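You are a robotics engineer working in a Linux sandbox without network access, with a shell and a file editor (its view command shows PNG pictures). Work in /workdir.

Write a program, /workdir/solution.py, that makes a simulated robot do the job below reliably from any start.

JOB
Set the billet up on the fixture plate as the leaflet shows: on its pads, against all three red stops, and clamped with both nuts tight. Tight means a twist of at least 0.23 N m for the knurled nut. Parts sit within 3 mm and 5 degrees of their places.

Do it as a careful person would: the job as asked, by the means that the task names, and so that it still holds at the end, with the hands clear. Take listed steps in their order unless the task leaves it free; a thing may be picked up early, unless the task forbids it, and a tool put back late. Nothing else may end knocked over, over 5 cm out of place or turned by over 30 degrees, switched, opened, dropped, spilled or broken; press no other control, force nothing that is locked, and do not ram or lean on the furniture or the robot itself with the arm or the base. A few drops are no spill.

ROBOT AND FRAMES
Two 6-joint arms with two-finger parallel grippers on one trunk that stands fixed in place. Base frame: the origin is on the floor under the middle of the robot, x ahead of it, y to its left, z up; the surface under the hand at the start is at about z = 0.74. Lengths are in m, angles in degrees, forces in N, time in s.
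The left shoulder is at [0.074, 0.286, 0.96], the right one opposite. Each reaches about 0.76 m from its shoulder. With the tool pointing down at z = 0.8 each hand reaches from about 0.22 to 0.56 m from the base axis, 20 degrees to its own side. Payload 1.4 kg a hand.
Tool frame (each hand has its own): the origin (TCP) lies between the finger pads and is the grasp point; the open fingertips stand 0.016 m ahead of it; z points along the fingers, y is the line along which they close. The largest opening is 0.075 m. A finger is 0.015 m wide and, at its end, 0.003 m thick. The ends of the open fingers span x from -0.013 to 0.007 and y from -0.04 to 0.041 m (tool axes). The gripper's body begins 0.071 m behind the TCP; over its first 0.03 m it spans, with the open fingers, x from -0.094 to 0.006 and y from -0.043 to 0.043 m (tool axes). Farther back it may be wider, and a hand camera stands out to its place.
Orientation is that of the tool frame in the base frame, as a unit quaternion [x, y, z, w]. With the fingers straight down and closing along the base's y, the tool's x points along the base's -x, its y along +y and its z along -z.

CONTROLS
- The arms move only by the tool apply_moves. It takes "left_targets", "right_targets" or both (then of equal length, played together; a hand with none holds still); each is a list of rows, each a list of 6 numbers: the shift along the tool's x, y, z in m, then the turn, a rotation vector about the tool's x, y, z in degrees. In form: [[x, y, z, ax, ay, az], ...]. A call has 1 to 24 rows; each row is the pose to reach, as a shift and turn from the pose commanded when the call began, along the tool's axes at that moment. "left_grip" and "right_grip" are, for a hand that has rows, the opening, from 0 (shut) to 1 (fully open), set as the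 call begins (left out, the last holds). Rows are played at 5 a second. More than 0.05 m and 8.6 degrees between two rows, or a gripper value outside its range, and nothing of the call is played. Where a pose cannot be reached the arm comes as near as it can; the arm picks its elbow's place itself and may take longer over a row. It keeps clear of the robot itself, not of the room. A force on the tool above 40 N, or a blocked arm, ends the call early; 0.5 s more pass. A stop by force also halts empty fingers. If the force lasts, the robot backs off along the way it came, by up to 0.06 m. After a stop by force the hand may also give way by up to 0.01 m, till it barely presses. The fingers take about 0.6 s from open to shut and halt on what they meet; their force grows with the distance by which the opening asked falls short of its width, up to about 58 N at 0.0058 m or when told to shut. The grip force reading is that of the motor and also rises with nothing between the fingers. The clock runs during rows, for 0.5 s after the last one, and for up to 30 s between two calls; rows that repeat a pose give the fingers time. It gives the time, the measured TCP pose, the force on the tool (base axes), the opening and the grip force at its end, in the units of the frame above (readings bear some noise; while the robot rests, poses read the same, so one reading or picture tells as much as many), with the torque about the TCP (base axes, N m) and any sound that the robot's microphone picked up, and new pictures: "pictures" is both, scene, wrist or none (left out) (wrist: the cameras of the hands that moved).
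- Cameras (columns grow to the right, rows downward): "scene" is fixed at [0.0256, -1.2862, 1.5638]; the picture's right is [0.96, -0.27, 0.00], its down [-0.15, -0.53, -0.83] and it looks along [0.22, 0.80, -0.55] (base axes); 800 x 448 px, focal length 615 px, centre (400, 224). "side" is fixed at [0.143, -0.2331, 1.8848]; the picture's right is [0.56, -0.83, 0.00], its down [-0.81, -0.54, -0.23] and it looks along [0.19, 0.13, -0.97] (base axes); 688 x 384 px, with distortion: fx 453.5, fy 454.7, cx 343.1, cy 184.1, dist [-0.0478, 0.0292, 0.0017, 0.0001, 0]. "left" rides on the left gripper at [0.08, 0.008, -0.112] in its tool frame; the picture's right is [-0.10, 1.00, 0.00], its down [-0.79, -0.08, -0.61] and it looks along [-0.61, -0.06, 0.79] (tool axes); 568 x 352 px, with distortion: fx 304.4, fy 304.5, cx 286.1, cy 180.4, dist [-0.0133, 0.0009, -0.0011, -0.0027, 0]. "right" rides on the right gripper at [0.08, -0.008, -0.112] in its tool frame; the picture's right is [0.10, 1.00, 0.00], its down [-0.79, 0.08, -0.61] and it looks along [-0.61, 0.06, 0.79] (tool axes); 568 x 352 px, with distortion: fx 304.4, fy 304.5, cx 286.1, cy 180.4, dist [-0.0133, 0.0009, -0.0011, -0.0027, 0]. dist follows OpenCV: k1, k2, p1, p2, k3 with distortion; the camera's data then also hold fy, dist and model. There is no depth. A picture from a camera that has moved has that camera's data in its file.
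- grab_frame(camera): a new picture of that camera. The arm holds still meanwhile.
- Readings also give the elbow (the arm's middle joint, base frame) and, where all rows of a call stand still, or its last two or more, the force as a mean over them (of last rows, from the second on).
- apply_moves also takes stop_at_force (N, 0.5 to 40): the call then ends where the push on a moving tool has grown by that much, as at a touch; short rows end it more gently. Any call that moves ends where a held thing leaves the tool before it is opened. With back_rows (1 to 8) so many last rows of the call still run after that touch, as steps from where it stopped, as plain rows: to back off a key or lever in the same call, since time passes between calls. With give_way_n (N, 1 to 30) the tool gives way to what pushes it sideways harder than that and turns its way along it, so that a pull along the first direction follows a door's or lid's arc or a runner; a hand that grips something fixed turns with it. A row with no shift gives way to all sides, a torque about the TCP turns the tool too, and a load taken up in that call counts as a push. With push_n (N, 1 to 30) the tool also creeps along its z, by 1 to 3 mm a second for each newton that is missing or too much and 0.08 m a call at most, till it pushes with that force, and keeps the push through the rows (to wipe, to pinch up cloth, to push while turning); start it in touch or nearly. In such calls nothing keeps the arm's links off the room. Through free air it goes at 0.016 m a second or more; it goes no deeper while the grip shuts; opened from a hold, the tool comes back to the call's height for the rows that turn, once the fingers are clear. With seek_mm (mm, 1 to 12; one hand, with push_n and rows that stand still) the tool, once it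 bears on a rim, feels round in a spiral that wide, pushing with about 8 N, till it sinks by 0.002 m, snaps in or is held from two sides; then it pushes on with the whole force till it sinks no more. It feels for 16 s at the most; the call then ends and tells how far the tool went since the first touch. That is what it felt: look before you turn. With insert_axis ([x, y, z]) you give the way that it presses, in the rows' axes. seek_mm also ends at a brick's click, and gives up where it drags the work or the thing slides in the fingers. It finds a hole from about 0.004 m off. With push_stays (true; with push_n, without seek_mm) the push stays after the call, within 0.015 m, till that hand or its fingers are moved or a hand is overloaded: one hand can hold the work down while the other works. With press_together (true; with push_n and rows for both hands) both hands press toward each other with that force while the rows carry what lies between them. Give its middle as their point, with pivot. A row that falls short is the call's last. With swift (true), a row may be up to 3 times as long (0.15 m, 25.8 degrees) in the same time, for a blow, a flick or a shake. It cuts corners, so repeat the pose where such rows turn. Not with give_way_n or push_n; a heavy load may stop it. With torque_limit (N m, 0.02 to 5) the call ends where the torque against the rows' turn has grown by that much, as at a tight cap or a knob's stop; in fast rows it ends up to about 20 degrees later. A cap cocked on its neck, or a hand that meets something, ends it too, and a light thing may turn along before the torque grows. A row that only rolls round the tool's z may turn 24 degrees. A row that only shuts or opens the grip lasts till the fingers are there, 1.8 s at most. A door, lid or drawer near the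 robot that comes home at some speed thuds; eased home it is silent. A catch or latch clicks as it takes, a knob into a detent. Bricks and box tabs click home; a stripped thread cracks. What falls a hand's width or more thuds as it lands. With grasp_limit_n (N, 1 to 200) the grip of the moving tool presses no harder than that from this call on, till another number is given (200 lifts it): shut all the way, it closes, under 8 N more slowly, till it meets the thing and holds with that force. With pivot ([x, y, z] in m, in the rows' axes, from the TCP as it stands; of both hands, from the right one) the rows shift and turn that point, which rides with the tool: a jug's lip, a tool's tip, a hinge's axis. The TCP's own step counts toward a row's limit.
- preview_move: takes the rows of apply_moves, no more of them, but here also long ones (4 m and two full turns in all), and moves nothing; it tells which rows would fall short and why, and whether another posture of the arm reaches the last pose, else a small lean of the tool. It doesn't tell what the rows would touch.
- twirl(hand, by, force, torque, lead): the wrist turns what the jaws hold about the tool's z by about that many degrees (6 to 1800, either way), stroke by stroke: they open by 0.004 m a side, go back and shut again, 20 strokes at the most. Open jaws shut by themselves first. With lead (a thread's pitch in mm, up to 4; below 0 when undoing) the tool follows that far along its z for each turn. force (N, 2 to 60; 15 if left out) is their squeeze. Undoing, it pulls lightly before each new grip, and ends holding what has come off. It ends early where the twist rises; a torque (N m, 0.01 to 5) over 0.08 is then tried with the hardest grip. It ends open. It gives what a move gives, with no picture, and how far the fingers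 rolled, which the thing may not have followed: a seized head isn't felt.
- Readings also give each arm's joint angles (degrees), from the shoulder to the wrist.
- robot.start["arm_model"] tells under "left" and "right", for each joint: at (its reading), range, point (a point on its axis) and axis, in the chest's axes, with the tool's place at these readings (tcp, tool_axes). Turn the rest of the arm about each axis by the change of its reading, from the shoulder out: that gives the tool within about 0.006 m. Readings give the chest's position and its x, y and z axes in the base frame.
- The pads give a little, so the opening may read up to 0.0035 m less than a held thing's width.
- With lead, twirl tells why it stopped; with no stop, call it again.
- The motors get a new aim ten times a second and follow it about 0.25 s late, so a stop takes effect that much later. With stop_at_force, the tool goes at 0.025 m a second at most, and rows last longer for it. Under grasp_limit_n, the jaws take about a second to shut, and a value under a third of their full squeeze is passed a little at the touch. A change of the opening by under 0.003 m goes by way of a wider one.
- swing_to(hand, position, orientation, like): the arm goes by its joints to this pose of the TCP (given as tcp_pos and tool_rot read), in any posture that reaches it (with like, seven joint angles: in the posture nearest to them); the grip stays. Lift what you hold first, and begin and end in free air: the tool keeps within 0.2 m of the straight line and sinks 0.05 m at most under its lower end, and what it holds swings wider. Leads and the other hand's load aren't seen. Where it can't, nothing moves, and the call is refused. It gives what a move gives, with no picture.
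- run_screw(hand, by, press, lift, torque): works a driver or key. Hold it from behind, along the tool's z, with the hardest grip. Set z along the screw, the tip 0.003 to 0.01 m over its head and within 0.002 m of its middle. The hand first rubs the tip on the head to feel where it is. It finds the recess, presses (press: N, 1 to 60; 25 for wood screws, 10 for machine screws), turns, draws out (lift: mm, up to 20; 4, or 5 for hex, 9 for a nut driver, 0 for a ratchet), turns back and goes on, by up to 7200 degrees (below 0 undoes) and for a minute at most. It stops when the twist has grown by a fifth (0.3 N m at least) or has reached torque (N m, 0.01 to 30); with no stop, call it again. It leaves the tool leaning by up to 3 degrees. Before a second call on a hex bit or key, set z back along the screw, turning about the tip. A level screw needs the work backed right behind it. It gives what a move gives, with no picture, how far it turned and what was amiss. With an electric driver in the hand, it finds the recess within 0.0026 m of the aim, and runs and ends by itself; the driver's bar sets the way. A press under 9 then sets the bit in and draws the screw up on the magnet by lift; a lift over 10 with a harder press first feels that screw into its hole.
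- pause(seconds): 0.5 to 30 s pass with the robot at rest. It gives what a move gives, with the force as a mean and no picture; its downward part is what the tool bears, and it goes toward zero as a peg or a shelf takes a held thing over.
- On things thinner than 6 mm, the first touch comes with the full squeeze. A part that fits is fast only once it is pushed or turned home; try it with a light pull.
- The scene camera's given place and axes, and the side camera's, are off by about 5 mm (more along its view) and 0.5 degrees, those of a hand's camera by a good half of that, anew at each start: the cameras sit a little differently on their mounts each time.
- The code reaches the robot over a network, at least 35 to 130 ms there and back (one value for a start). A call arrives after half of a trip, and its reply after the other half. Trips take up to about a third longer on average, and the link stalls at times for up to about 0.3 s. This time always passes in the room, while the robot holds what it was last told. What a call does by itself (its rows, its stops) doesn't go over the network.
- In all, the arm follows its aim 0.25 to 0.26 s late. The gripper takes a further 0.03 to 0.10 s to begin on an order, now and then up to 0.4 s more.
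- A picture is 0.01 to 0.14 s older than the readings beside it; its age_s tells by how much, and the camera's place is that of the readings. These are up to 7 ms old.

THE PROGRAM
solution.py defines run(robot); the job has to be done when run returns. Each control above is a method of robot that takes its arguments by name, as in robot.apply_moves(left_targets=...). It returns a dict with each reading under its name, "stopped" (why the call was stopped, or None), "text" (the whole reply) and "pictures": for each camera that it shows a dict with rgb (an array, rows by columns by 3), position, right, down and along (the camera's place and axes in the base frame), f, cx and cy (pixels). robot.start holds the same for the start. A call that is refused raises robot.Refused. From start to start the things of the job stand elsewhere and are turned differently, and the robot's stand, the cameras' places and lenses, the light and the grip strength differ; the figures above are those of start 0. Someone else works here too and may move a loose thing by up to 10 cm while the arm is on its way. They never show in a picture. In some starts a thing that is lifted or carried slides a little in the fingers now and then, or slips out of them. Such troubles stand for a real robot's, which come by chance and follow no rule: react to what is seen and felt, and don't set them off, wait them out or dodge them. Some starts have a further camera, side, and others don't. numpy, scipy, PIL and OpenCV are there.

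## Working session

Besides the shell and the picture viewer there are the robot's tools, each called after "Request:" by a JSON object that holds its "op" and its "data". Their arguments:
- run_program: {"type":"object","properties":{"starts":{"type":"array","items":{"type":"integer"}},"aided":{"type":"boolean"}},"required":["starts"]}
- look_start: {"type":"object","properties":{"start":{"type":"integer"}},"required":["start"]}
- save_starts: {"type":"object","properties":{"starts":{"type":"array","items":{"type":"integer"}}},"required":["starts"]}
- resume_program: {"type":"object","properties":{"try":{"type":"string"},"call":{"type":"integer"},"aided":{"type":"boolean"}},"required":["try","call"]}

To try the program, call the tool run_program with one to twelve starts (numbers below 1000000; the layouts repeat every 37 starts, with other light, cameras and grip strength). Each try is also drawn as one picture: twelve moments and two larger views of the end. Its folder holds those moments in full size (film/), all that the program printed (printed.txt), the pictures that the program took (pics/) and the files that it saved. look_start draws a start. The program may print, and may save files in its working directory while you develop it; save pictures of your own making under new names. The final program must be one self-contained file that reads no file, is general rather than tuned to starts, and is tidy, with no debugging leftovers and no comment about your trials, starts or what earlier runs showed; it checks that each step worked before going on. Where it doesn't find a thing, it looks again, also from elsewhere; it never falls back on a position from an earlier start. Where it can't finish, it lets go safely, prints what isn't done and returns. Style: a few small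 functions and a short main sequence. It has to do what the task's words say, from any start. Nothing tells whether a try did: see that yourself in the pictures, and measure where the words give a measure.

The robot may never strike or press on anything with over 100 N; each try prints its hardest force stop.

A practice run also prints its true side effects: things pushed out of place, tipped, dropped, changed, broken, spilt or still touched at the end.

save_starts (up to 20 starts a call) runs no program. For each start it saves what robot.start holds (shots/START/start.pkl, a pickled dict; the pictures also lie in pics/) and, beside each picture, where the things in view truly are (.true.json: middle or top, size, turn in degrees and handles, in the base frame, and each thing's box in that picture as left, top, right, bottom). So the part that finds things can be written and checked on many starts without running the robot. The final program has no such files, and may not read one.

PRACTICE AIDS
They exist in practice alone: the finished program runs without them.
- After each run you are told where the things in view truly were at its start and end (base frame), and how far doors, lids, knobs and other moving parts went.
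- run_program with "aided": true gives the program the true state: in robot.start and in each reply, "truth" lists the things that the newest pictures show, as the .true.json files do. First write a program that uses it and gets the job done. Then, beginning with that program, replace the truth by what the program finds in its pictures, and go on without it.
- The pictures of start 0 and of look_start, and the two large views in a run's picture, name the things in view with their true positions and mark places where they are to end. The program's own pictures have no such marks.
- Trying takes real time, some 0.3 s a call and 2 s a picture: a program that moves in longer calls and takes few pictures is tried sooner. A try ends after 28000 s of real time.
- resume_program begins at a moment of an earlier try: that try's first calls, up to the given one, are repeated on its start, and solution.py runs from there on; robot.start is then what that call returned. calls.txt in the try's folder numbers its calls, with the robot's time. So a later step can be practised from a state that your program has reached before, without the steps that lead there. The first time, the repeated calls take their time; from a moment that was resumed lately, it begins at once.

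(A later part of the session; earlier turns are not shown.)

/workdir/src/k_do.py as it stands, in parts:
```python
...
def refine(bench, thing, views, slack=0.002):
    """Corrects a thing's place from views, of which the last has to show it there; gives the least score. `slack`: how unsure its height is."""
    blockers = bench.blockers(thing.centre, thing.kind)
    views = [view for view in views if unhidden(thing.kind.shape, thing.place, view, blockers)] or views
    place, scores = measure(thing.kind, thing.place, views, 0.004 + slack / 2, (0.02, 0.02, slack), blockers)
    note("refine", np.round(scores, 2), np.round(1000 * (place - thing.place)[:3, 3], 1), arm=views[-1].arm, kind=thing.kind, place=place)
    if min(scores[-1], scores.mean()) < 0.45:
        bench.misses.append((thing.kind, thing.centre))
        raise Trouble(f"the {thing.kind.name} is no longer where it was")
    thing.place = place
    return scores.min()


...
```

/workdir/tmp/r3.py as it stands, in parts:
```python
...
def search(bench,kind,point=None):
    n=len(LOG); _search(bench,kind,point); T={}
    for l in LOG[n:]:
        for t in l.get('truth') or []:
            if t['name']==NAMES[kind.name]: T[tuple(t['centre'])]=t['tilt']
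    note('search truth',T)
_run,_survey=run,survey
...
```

Request:
{"op": "run_program", "data": {"starts": [38,40,41,44,46,49,50,52], "aided": true}}

```text
start 38: the program ran to its end; ended at 2931 s after 1566 calls; force stops 0; side effects: none; picture: runs/035_start38/film.png
truly, at the start (base frame, m): rest pad middle [0.29, 0.199, 0.753], turned -173.0 degrees; rest pad middle [0.331, 0.218, 0.76], turned -176.0 degrees; rest pad middle [0.237, 0.117, 0.753], turned 134.0 degrees; stop pin middle [0.422, 0.283, 0.762], turned 109.0 degrees; stop pin middle [0.357, 0.037, 0.762], turned -147.0 degrees; stop pin middle [0.538, 0.121, 0.762], turned 111.0 degrees; heel pillar middle [0.255, 0.033, 0.769], turned 174.0 degrees; heel pillar middle [0.232, -0.036, 0.769], turned -138.0 degrees; flat billet middle [0.539, -0.073, 0.755], turned 116.0 degrees; strap clamp middle [0.237, -0.286, 0.746], turned 94.0 degrees; clamp washer middle [0.546, -0.355, 0.76], turned -70.0 degrees; strap clamp middle [0.361, -0.408, 0.746], turned -148.0 degrees; clamp washer middle [0.565, -0.408, 0.76], turned -70.0 degrees; knurled nut middle [0.587, -0.284, 0.75], turned 120.0 degrees; knurled nut middle [0.484, -0.329, 0.75], turned -176.0 degrees; locator rack middle [0.407, 0.157, 0.75], turned -80.0 degrees
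truly, at the end (base frame, m): rest pad middle [0.35, -0.11, 0.765], turned 82.0 degrees; stop pin middle [0.37, -0.089, 0.774], turned -10.0 degrees; stop pin middle [0.41, -0.19, 0.774], turned 93.0 degrees; stop pin middle [0.411, -0.13, 0.774], turned 81.0 degrees; heel pillar middle [0.37, -0.27, 0.78], turned -28.0 degrees; heel pillar middle [0.37, -0.03, 0.78], turned -138.0 degrees; flat billet middle [0.375, -0.149, 0.793], turned 89.0 degrees; strap clamp middle [0.37, -0.237, 0.814], turned -90.0 degrees; strap clamp middle [0.37, -0.066, 0.814], turned 90.0 degrees; clamp washer middle [0.37, -0.231, 0.823], turned -143.0 degrees; knurled nut middle [0.587, -0.284, 0.75], turned 120.0 degrees; knurled nut middle [0.484, -0.329, 0.75], turned -176.0 degrees; washer stand middle [0.553, -0.381, 0.751], turned -71.0 degrees; locator rack middle [0.407, 0.157, 0.75], turned -80.0 degrees
Not done: a washer is not in its place. Still to be set: washer, nut.
1566 2117 395

start 40: the program ran to its end; ended at 2633 s after 1305 calls; force stops 0; side effects: none; picture: runs/035_start40/film.png
truly, at the start (base frame, m): rest pad middle [0.232, 0.146, 0.753], turned 179.0 degrees; rest pad middle [0.254, 0.092, 0.753], turned -94.0 degrees; rest pad middle [0.353, 0.077, 0.753], turned -145.0 degrees; stop pin middle [0.376, 0.334, 0.762], turned -64.0 degrees; stop pin middle [0.242, -0.014, 0.762], turned 85.0 degrees; stop pin middle [0.259, -0.129, 0.762], turned 24.0 degrees; heel pillar middle [0.237, 0.233, 0.769], turned -144.0 degrees; heel pillar middle [0.562, -0.026, 0.769], turned -41.0 degrees; flat billet middle [0.553, -0.13, 0.755], turned 72.0 degrees; strap clamp middle [0.256, -0.433, 0.746], turned -98.0 degrees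; clamp washer middle [0.52, -0.363, 0.76], turned -63.0 degrees; strap clamp middle [0.333, -0.367, 0.746], turned 111.0 degrees; clamp washer middle [0.546, -0.413, 0.76], turned -63.0 degrees; knurled nut middle [0.292, -0.281, 0.75], turned -113.0 degrees; knurled nut middle [0.455, -0.363, 0.75], turned -98.0 degrees; locator rack middle [0.39, 0.19, 0.75], turned -90.0 degrees
truly, at the end (base frame, m): rest pad middle [0.39, -0.06, 0.765], turned -79.0 degrees; stop pin middle [0.37, -0.039, 0.774], turned -139.0 degrees; stop pin middle [0.411, -0.08, 0.774], turned 53.0 degrees; stop pin middle [0.411, -0.14, 0.774], turned -33.0 degrees; heel pillar middle [0.37, 0.02, 0.78], turned 141.0 degrees; heel pillar middle [0.37, -0.22, 0.78], turned -169.0 degrees; flat billet middle [0.375, -0.099, 0.793], turned 90.0 degrees; strap clamp middle [0.369, -0.187, 0.814], turned -90.0 degrees; clamp washer middle [0.52, -0.363, 0.76], turned -63.0 degrees; strap clamp middle [0.438, -0.322, 0.753], turned 127.0 degrees; clamp washer middle [0.546, -0.413, 0.76], turned -63.0 degrees; knurled nut middle [0.292, -0.281, 0.75], turned -113.0 degrees; knurled nut middle [0.51, -0.447, 0.753], turned -112.0 degrees; locator rack middle [0.39, 0.19, 0.75], turned -90.0 degrees; washer stand middle [0.533, -0.388, 0.751], turned -63.0 degrees
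Not done: a strap is not in its place. Still to be set: strap, washer, nut.
1305 2015 479

start 41: the program ran to its end; ended at 2860 s after 1295 calls; force stops 0; side effects: none; picture: runs/035_start41/film.png
truly, at the start (base frame, m): rest pad middle [0.238, 0.353, 0.753], turned -120.0 degrees; rest pad middle [0.4, 0.187, 0.753], turned -41.0 degrees; rest pad middle [0.227, 0.094, 0.753], turned 118.0 degrees; stop pin middle [0.596, 0.347, 0.762], turned -165.0 degrees; stop pin middle [0.539, 0.171, 0.762], turned -92.0 degrees; stop pin middle [0.473, 0.162, 0.762], turned 121.0 degrees; heel pillar middle [0.287, 0.364, 0.769], turned -176.0 degrees; heel pillar middle [0.496, 0.116, 0.769], turned 140.0 degrees; flat billet middle [0.548, -0.061, 0.755], turned -47.0 degrees; strap clamp middle [0.286, -0.205, 0.746], turned 71.0 degrees; clamp washer middle [0.552, -0.192, 0.76], turned -120.0 degrees; strap clamp middle [0.289, -0.351, 0.746], turned -103.0 degrees; clamp washer middle [0.523, -0.241, 0.76], turned -120.0 degrees; knurled nut middle [0.487, -0.332, 0.75], turned -35.0 degrees; knurled nut middle [0.564, -0.321, 0.75], turned 97.0 degrees; locator rack middle [0.39, 0.29, 0.75], turned -90.0 degrees
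truly, at the end (base frame, m): rest pad middle [0.35, 0.04, 0.764], turned 10.0 degrees; rest pad middle [0.37, -0.04, 0.764], turned 140.0 degrees; rest pad middle [0.39, 0.04, 0.764], turned 73.0 degrees; stop pin middle [0.411, 0.02, 0.774], turned 153.0 degrees; stop pin middle [0.411, -0.04, 0.774], turned -121.0 degrees; stop pin middle [0.37, 0.061, 0.774], turned 122.0 degrees; heel pillar middle [0.37, 0.12, 0.78], turned 80.0 degrees; heel pillar middle [0.37, -0.12, 0.779], turned 96.0 degrees; flat billet middle [0.375, 0.001, 0.793], turned -90.0 degrees; strap clamp middle [0.371, 0.085, 0.814], turned 90.0 degrees; clamp washer middle [0.37, 0.08, 0.822], turned -87.0 degrees; strap clamp middle [0.37, -0.086, 0.814], turned -90.0 degrees; clamp washer middle [0.369, -0.08, 0.822], turned -90.0 degrees; knurled nut middle [0.37, 0.08, 0.835], turned 72.0 degrees; knurled nut middle [0.37, -0.08, 0.835], turned -143.0 degrees; locator rack middle [0.39, 0.29, 0.75], turned -90.0 degrees
The billet is set up and clamped.
done
1295 2073 386

start 44: the program ran to its end; ended at 2230 s after 1059 calls; force stops 0; side effects: none; picture: runs/035_start44/film.png
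truly, at the start (base frame, m): rest pad middle [0.209, 0.132, 0.753], turned -158.0 degrees; rest pad middle [0.292, 0.149, 0.761], turned -92.0 degrees; rest pad middle [0.244, 0.023, 0.753], turned 10.0 degrees; stop pin middle [0.296, 0.029, 0.762], turned 171.0 degrees; stop pin middle [0.188, 0.04, 0.762], turned 137.0 degrees; stop pin middle [0.437, -0.017, 0.762], turned 132.0 degrees; heel pillar middle [0.459, 0.065, 0.769], turned 152.0 degrees; heel pillar middle [0.512, -0.001, 0.769], turned 174.0 degrees; flat billet middle [0.469, -0.236, 0.755], turned 66.0 degrees; strap clamp middle [0.28, -0.355, 0.746], turned -47.0 degrees; clamp washer middle [0.454, -0.366, 0.76], turned -95.0 degrees; strap clamp middle [0.226, -0.462, 0.746], turned -28.0 degrees; clamp washer middle [0.449, -0.422, 0.76], turned -95.0 degrees; knurled nut middle [0.355, -0.479, 0.75], turned -135.0 degrees; knurled nut middle [0.325, -0.608, 0.75], turned -11.0 degrees; locator rack middle [0.342, 0.148, 0.75], turned -92.0 degrees
truly, at the end (base frame, m): rest pad middle [0.34, -0.11, 0.764], turned -173.0 degrees; rest pad middle [0.3, -0.11, 0.764], turned -152.0 degrees; rest pad middle [0.32, -0.19, 0.764], turned -20.0 degrees; stop pin middle [0.361, -0.19, 0.774], turned 126.0 degrees; stop pin middle [0.32, -0.089, 0.774], turned -151.0 degrees; stop pin middle [0.361, -0.13, 0.774], turned 33.0 degrees; heel pillar middle [0.32, -0.03, 0.779], turned 92.0 degrees; heel pillar middle [0.32, -0.27, 0.779], turned -141.0 degrees; flat billet middle [0.325, -0.149, 0.793], turned 90.0 degrees; strap clamp middle [0.319, -0.235, 0.814], turned -91.0 degrees; clamp washer middle [0.32, -0.071, 0.822], turned -37.0 degrees; strap clamp middle [0.321, -0.066,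 0.814], turned 90.0 degrees; clamp washer middle [0.32, -0.23, 0.822], turned 133.0 degrees; knurled nut middle [0.32, -0.23, 0.835], turned -88.0 degrees; knurled nut middle [0.32, -0.07, 0.835], turned 86.0 degrees; washer stand middle [0.449, -0.394, 0.751], turned -95.0 degrees
The billet is set up and clamped.
done
1059 1629 227

start 46: the program ran to its end; ended at 3235 s after 1648 calls; force stops 0; side effects: fx nut0 on the floor; picture: runs/035_start46/film.png
truly, at the start (base frame, m): rest pad middle [0.49, 0.356, 0.753], turned -4.0 degrees; rest pad middle [0.344, 0.285, 0.753], turned -128.0 degrees; rest pad middle [0.292, 0.103, 0.753], turned 155.0 degrees; stop pin middle [0.509, 0.031, 0.762], turned -32.0 degrees; stop pin middle [0.296, -0.005, 0.762], turned 151.0 degrees; stop pin middle [0.59, 0.065, 0.762], turned 44.0 degrees; heel pillar middle [0.557, 0.114, 0.769], turned -20.0 degrees; heel pillar middle [0.513, -0.092, 0.769], turned 25.0 degrees; flat billet middle [0.609, -0.029, 0.755], turned -137.0 degrees; strap clamp middle [0.324, -0.315, 0.746], turned -108.0 degrees; clamp washer middle [0.638, -0.292, 0.76], turned -94.0 degrees; strap clamp middle [0.401, -0.398, 0.746], turned -89.0 degrees; clamp washer middle [0.635, -0.348, 0.76], turned -94.0 degrees; knurled nut middle [0.388, -0.281, 0.75], turned -84.0 degrees; knurled nut middle [0.515, -0.366, 0.75], turned -64.0 degrees; locator rack middle [0.46, 0.243, 0.75], turned -105.0 degrees
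truly, at the end (base frame, m): rest pad middle [0.4, -0.01, 0.765], turned -78.0 degrees; stop pin middle [0.461, -0.03, 0.774], turned -45.0 degrees; stop pin middle [0.42, 0.01, 0.774], turned -169.0 degrees; stop pin middle [0.461, -0.09, 0.774], turned 28.0 degrees; heel pillar middle [0.42, 0.07, 0.78], turned -95.0 degrees; heel pillar middle [0.42, -0.17, 0.78], turned 24.0 degrees; flat billet middle [0.425, -0.05, 0.793], turned -91.0 degrees; strap clamp middle [0.419, -0.135, 0.814], turned -90.0 degrees; clamp washer middle [0.421, 0.03, 0.823], turned 41.0 degrees; strap clamp middle [0.42, 0.033, 0.814], turned 90.0 degrees; clamp washer middle [0.42, -0.13, 0.822], turned -65.0 degrees; knurled nut middle [0.141, -0.254, 0.01], turned 6.0 degrees; knurled nut middle [0.42, -0.13, 0.835], turned -9.0 degrees; locator rack middle [0.46, 0.243, 0.75], turned -105.0 degrees
Not done: a nut is not in its place. Still to be set: nut.
1648 2138 285

start 49: the program ran to its end; ended at 2205 s after 942 calls; force stops 0; side effects: none; picture: runs/035_start49/film.png
truly, at the start (base frame, m): rest pad middle [0.325, 0.342, 0.753], turned 87.0 degrees; rest pad middle [0.312, 0.134, 0.753], turned -28.0 degrees; rest pad middle [0.369, 0.185, 0.753], turned -54.0 degrees; stop pin middle [0.67, 0.309, 0.762], turned 71.0 degrees; stop pin middle [0.517, 0.452, 0.762], turned 94.0 degrees; stop pin middle [0.293, 0.224, 0.762], turned 106.0 degrees; heel pillar middle [0.566, 0.243, 0.769], turned 17.0 degrees; heel pillar middle [0.523, 0.082, 0.769], turned -77.0 degrees; flat billet middle [0.62, 0.034, 0.755], turned 68.0 degrees; strap clamp middle [0.352, -0.223, 0.746], turned 38.0 degrees; clamp washer middle [0.656, -0.27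, 0.76], turned -125.0 degrees; strap clamp middle [0.334, -0.378, 0.746], turned -168.0 degrees; clamp washer middle [0.625, -0.316, 0.76], turned -125.0 degrees; knurled nut middle [0.553, -0.173, 0.75], turned 91.0 degrees; knurled nut middle [0.552, -0.387, 0.75], turned -8.0 degrees; locator rack middle [0.44, 0.29, 0.75], turned -90.0 degrees
truly, at the end (base frame, m): rest pad middle [0.4, 0.04, 0.765], turned -51.0 degrees; rest pad middle [0.44, 0.04, 0.765], turned -29.0 degrees; rest pad middle [0.42, -0.04, 0.765], turned -83.0 degrees; stop pin middle [0.46, -0.04, 0.774], turned 26.0 degrees; stop pin middle [0.54, 0.065, 0.748], turned -29.0 degrees; stop pin middle [0.46, 0.02, 0.774], turned 90.0 degrees; heel pillar middle [0.566, 0.243, 0.769], turned 17.0 degrees; heel pillar middle [0.523, 0.082, 0.769], turned -77.0 degrees; flat billet middle [0.62, 0.034, 0.755], turned 68.0 degrees; strap clamp middle [0.352, -0.223, 0.746], turned 38.0 degrees; clamp washer middle [0.656, -0.27, 0.76], turned -125.0 degrees; strap clamp middle [0.334, -0.378, 0.746], turned -168.0 degrees; clamp washer middle [0.625, -0.316, 0.76], turned -125.0 degrees; knurled nut middle [0.553, -0.173, 0.75], turned 91.0 degrees; knurled nut middle [0.552, -0.387, 0.75], turned -8.0 degrees; locator rack middle [0.44, 0.29, 0.75], turned -90.0 degrees
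Not done: a stop is not in its place. Still to be set: stop, billet, heel pillar, strap, washer, nut.
942 1866 532

start 50: the program ran to its end; ended at 2319 s after 1076 calls; force stops 0; side effects: none; picture: runs/035_start50/film.png
truly, at the start (base frame, m): rest pad middle [0.454, 0.408, 0.753], turned -140.0 degrees; rest pad middle [0.484, 0.217, 0.753], turned 93.0 degrees; rest pad middle [0.487, 0.109, 0.753], turned 128.0 degrees; stop pin middle [0.285, 0.357, 0.762], turned -40.0 degrees; stop pin middle [0.236, 0.05, 0.762], turned 60.0 degrees; stop pin middle [0.498, 0.421, 0.762], turned -14.0 degrees; heel pillar middle [0.499, 0.175, 0.769], turned 72.0 degrees; heel pillar middle [0.256, 0.2, 0.769], turned -118.0 degrees; flat billet middle [0.523, 0.008, 0.755], turned 55.0 degrees; strap clamp middle [0.351, -0.412, 0.746], turned -4.0 degrees; clamp washer middle [0.593, -0.268, 0.76], turned -88.0 degrees; strap clamp middle [0.296, -0.22, 0.746], turned -169.0 degrees; clamp washer middle [0.595, -0.324, 0.76], turned -88.0 degrees; knurled nut middle [0.532, -0.093, 0.75], turned -154.0 degrees; knurled nut middle [0.553, -0.203, 0.75], turned -40.0 degrees; locator rack middle [0.39, 0.29, 0.75], turned -90.0 degrees
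truly, at the end (base frame, m): rest pad middle [0.39, 0.04, 0.764], turned 174.0 degrees; rest pad middle [0.35, 0.04, 0.764], turned -27.0 degrees; rest pad middle [0.37, -0.04, 0.764], turned 37.0 degrees; stop pin middle [0.411, -0.04, 0.774], turned -99.0 degrees; stop pin middle [0.37, 0.061, 0.774], turned 101.0 degrees; stop pin middle [0.411, 0.02, 0.774], turned -63.0 degrees; heel pillar middle [0.37, -0.12, 0.78], turned 11.0 degrees; heel pillar middle [0.37, 0.12, 0.78], turned -44.0 degrees; flat billet middle [0.375, 0.001, 0.793], turned 90.0 degrees; strap clamp middle [0.371, 0.087, 0.814], turned 90.0 degrees; clamp washer middle [0.37, 0.079, 0.822], turned -30.0 degrees; strap clamp middle [0.37, -0.086, 0.814], turned -89.0 degrees; clamp washer middle [0.37, -0.08, 0.822], turned 123.0 degrees; knurled nut middle [0.37, 0.08, 0.835], turned -115.0 degrees; knurled nut middle [0.37, -0.08, 0.835], turned -17.0 degrees; locator rack middle [0.39, 0.29, 0.75], turned -90.0 degrees
The billet is set up and clamped.
done
1076 1567 179

start 52: the program ran to its end; ended at 1844 s after 1035 calls; force stops 0; side effects: none; picture: runs/035_start52/film.png
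truly, at the start (base frame, m): rest pad middle [0.256, 0.276, 0.753], turned 99.0 degrees; rest pad middle [0.25, 0.142, 0.753], turned -82.0 degrees; rest pad middle [0.264, 0.069, 0.753], turned -6.0 degrees; stop pin middle [0.295, 0.301, 0.762], turned 42.0 degrees; stop pin middle [0.523, 0.05, 0.762], turned -24.0 degrees; stop pin middle [0.268, -0.061, 0.762], turned -39.0 degrees; heel pillar middle [0.495, 0.15, 0.769], turned -132.0 degrees; heel pillar middle [0.232, 0.032, 0.769], turned -167.0 degrees; flat billet middle [0.524, -0.081, 0.755], turned 124.0 degrees; strap clamp middle [0.299, -0.406, 0.746], turned -120.0 degrees; clamp washer middle [0.528, -0.35, 0.76], turned -118.0 degrees; strap clamp middle [0.408, -0.309, 0.746], turned 153.0 degrees; clamp washer middle [0.502, -0.399, 0.76], turned -118.0 degrees; knurled nut middle [0.514, -0.24, 0.75], turned 175.0 degrees; knurled nut middle [0.41, -0.437, 0.75], turned 8.0 degrees; locator rack middle [0.39, 0.19, 0.75], turned -90.0 degrees
truly, at the end (base frame, m): rest pad middle [0.35, -0.06, 0.765], turned -23.0 degrees; rest pad middle [0.37, -0.14, 0.765], turned 57.0 degrees; rest pad middle [0.39, -0.06, 0.765], turned -112.0 degrees; stop pin middle [0.37, -0.04, 0.774], turned -78.0 degrees; stop pin middle [0.41, -0.08, 0.774], turned -37.0 degrees; stop pin middle [0.41, -0.14, 0.774], turned -20.0 degrees; heel pillar middle [0.495, 0.15, 0.769], turned -132.0 degrees; heel pillar middle [0.232, 0.032, 0.769], turned -167.0 degrees; flat billet middle [0.316, -0.141, 0.784], turned -159.0 degrees; strap clamp middle [0.299, -0.406, 0.746], turned -120.0 degrees; clamp washer middle [0.528, -0.35, 0.76], turned -118.0 degrees; strap clamp middle [0.408, -0.309, 0.746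], turned 153.0 degrees; clamp washer middle [0.502, -0.399, 0.76], turned -118.0 degrees; knurled nut middle [0.514, -0.24, 0.75], turned 175.0 degrees; knurled nut middle [0.41, -0.437, 0.75], turned 8.0 degrees; washer stand middle [0.515, -0.375, 0.751], turned -118.0 degrees
Not done: a billet is not in its place. Still to be set: billet, heel pillar, strap, washer, nut.
1035 1355 190
```

```bash
cd /workdir; for d in runs/035_*; do echo "== $d"; grep -E "DROP|TROUBLE|search truth|push" $d/notes.txt | grep -v induced | sed 's/ is no longer where it was/ gone/; s/search truth/T/; s/TROUBLE the //' | awk '{k=$0; sub(/^[0-9]+ /,"",k); if (!(k in s)) print; s[k]=1}' | cut -c1-150 | head -22; done
```

```text
== runs/035_start38
203 DROP stop pick [-0.016  0.193  0.89 ]
214 T {(0.422, 0.283, 0.762): 0, (0.374, 0.071, 0.748): 90, (0.538, 0.121, 0.762): 0}
378 DROP billet pick [0.169 0.087 0.854]
392 T {(0.528, -0.049, 0.755): 0}
477 DROP heel pillar plate [-0.011 -0.091  0.868]
565 T {(0.361, -0.242, 0.793): 0, (0.37, -0.03, 0.78): 0}
565 heel pillar could not be gripped
693 DROP strap plate [-0.003 -0.124  0.884]
705 T {(0.237, -0.286, 0.746): 0, (0.319, -0.358, 0.746): 180}
787 DROP washer plate [0.001 0.078 0.881]
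873 T {(0.365, -0.111, 0.822): 180, (0.564, -0.407, 0.76): 0}
919 washer was not picked up
1002 T {(0.365, -0.111, 0.822): 180, (0.37, -0.231, 0.823): 0}
1007 washer gone
1280 washer could not be gripped
== runs/035_start40
231 DROP stop plate [ 0.01  -0.036  0.868]
319 T {(0.376, 0.334, 0.762): 0, (0.41, -0.08, 0.774): 0, (0.408, -0.101, 0.772): 90}
489 DROP heel pillar pick [0.188 0.072 0.852]
503 T {(0.37, 0.02, 0.78): 0, (0.558, -0.031, 0.769): 0}
523 right arm was stopped on its way: stopped in row 3 (right hand): the held thing left the tool; the commanded pose is now the measured one
610 T {(0.37, 0.02, 0.78): 0, (0.574, -0.047, 0.75): 90}
616 heel pillar gone
705 T {(0.37, 0.02, 0.78): 0, (0.62, -0.073, 0.75): 90}
808 right arm was stopped on its way: stopped in row 24 (right hand): the held thing left the tool; the commanded pose is now the measured one
819 T {(0.256, -0.433, 0.746): 0, (0.444, -0.323, 0.746): 0}
837 DROP strap pick [ 0.073 -0.22   0.83 ]
919 T {(0.256, -0.433, 0.746): 0, (0.438, -0.322, 0.753): 90}
926 strap gone
1047 strap could not be gripped
1132 T {(0.369, -0.187, 0.814): 0, (0.438, -0.322, 0.753): 90}
1139 TROUBLE there is no place to look from
== runs/035_start41
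116 DROP pad plate [-0.001 -0.036  0.87 ]
128 T {(0.238, 0.353, 0.753): 0, (0.4, 0.187, 0.753): 0, (0.404, -0.018, 0.777): 180}
166 pad gone
251 T {(0.238, 0.353, 0.753): 0, (0.4, 0.187, 0.753): 0, (0.25, -0.004, 0.748): 90}
374 T {(0.238, 0.353, 0.753): 0, (0.452, 0.181, 0.748): 90, (0.245, -0.106, 0.748): 90}
611 DROP billet pick [ 0.174 -0.054  0.832]
626 T {(0.529, -0.044, 0.755): 0}
756 DROP strap pick [-0.081 -0.353  0.809]
766 T {(0.286, -0.205, 0.746): 0, (0.294, -0.35, 0.746): 0}
869 DROP washer pick [ 0.18  -0.191  0.819]
881 T {(0.549, -0.192, 0.76): 0, (0.37, -0.081, 0.823): 0}
928 DROP nut pick [ 0.119 -0.327  0.826]
939 T {(0.57, -0.277, 0.75): 180, (0.564, -0.321, 0.75): 0}
== runs/035_start44
212 DROP stop plate [0.054 0.041 0.868]
226 T {(0.296, 0.029, 0.762): 0, (0.188, 0.04, 0.762): 0, (0.352, -0.134, 0.772): 90}
362 DROP billet pick [ 0.147 -0.084  0.85 ]
372 T {(0.465, -0.221, 0.755): 0}
484 DROP strap pick [-0.039 -0.208  0.815]
494 T {(0.276, -0.352, 0.746): 0, (0.226, -0.462, 0.746): 0}
575 DROP washer plate [ 0.016 -0.105  0.881]
583 T {(0.453, -0.367, 0.76): 0, (0.35, -0.223, 0.767): 180}
610 washer could not be gripped
696 T {(0.32, -0.071, 0.823): 0, (0.35, -0.223, 0.767): 180}
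739 DROP nut pick [ 0.034 -0.329  0.819]
749 T {(0.355, -0.478, 0.75): 0, (0.325, -0.608, 0.75): 0}
== runs/035_start46
199 DROP pad plate [-0.019  0.059  0.866]
214 T {(0.4, -0.01, 0.765): 0, (0.444, 0.057, 0.777): 180, (0.44, -0.01, 0.765): 0}
224 pad gone
591 DROP strap plate [-0.005  0.031  0.885]
602 T {(0.42, -0.136, 0.814): 0, (0.414, -0.023, 0.814): 0}
729 strap did not go to its place
738 T {(0.42, -0.136, 0.814): 0, (0.417, -0.025, 0.814): 0}
792 DROP washer plate [0.013 0.057 0.876]
803 T {(0.544, 0.046, 0.742): 0, (0.635, -0.348, 0.76): 0}
840 washer could not be gripped
851 T {(0.544, 0.046, 0.742): 0, (0.42, -0.13, 0.823): 0}
1050 DROP nut pick [-0.035 -0.23   0.859]
1135 T {(0.141, -0.254, 0.01): 180, (0.42, -0.13, 0.835): 0}
1135 nut could not be gripped
1226 nut gone
== runs/035_start49
112 DROP pad plate [-0.035  0.1    0.868]
196 T {(0.432, 0.038, 0.772): 90, (0.312, 0.134, 0.753): 0, (0.369, 0.185, 0.753): 0}
340 DROP stop plate [0.048 0.077 0.869]
353 T {(0.67, 0.309, 0.762): 0, (0.529, -0.007, 0.748): 90, (0.293, 0.224, 0.762): 0}
384 left hand met something on its way down
394 T {(0.67, 0.309, 0.762): 0, (0.531, -0.006, 0.748): 90, (0.293, 0.224, 0.762): 0}
536 stop did not go to its place
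546 T {(0.67, 0.309, 0.762): 0, (0.533, -0.007, 0.748): 90, (0.293, 0.224, 0.762): 0}
586 T {(0.67, 0.309, 0.762): 0, (0.531, -0.007, 0.748): 90, (0.293, 0.224, 0.762): 0}
744 T {(0.67, 0.309, 0.762): 0, (0.532, -0.005, 0.748): 90, (0.293, 0.224, 0.762): 0}
752 stop gone
762 T {(0.67, 0.309, 0.762): 0, (0.54, 0.05, 0.748): 90, (0.293, 0.224, 0.762): 0}
824 stop could not be gripped
833 T {(0.46, -0.04, 0.774): 0, (0.54, 0.05, 0.748): 90, (0.46, 0.02, 0.774): 0}
932 push plan (40.0, 'right', array([0.   , 0.034, 0.   ])) (40.6, 'right', array([-0.017,  0.029,  0.   ])) (42.1, 'right', array([0.017, 0.029, 0.  
937 pushed [ 3. 33.  1.] [-5. -4.  0.] [([0.46, -0.04, 0.774], 26.0), ([0.54, 0.065, 0.748], -28.0), ([0.46, 0.02, 0.774], 90.0)]
== runs/035_start50
237 DROP stop pick [-0.081  0.357  0.842]
247 T {(0.282, 0.352, 0.762): 0, (0.236, 0.05, 0.762): 0, (0.41, 0.02, 0.774): 0}
470 DROP strap pick [-0.022 -0.411  0.808]
480 T {(0.342, -0.401, 0.746): 0, (0.37, -0.085, 0.814): 0}
531 DROP washer plate [0.036 0.014 0.887]
545 T {(0.592, -0.267, 0.76): 0, (0.433, -0.005, 0.766): 180}
761 DROP nut plate [0.01  0.067 0.892]
847 T {(0.616, 0.054, 0.754): 90, (0.37, -0.08, 0.835): 0}
884 right hand met something on its way down
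895 T {(0.246, -0.188, 0.754): 90, (0.37, -0.08, 0.835): 0}
== runs/035_start52
103 pad gone
113 T {(0.256, 0.276, 0.753): 0, (0.227, 0.241, 0.748): 90, (0.264, 0.069, 0.753): 0}
353 DROP billet plate [0.015 0.005 0.869]
442 T {(0.316, -0.141, 0.784): 12}
450 billet gone
909 billet could not be gripped
```

```bash
cd /workdir && ls && wc -l src/*.py && cat final.py mk.py
```

```text
an1.py
an2.py
an3.py
an4.py
an5.py
an6.py
dev.py
final.py
fit0.py
fit1.py
fit2.py
kin0.py
lay.py
lg.py
lib0.py
mk.py
pics
plate0.py
prep.py
runs
shots
solution.py
src
st.sh
start0
t1.py
tmp
  101 src/a_geom.py
  121 src/b_view.py
  216 src/c_arm.py
   67 src/d_shapes.py
   93 src/e_fit.py
   55 src/f_parts.py
  126 src/g_find.py
  210 src/h_plan.py
  118 src/i_bench.py
  139 src/j_move.py
  289 src/k_do.py
   24 src/w_run.py
   37 src/x_basic.py
   41 src/x_dev.py
   63 src/x_exp.py
 1700 total
import glob,re
src=''.join(open(f).read() for f in sorted(glob.glob('src/[a-w]_*.py')))
src=''.join(l for l in src.splitlines(True) if not re.match(r'\s*(note|log|checkpoint)\(',l))
open('solution.py','w').write(src)
exec(compile(src,'solution.py','exec'),{})
print(src.count('\n'),'lines')
import sys,base64,glob
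src=''.join(open(f).read() for f in sorted(glob.glob('src/[a-w]_*.py')))+open('src/x_dev.py').read()
if len(sys.argv)>2: src+='\nBLOB=%r\n'%base64.b64encode(open(sys.argv[2],'rb').read())
open('solution.py','w').write(src+'\n'+open(sys.argv[1]).read())
exec(compile(open('solution.py').read(),'solution.py','exec'),{})
```

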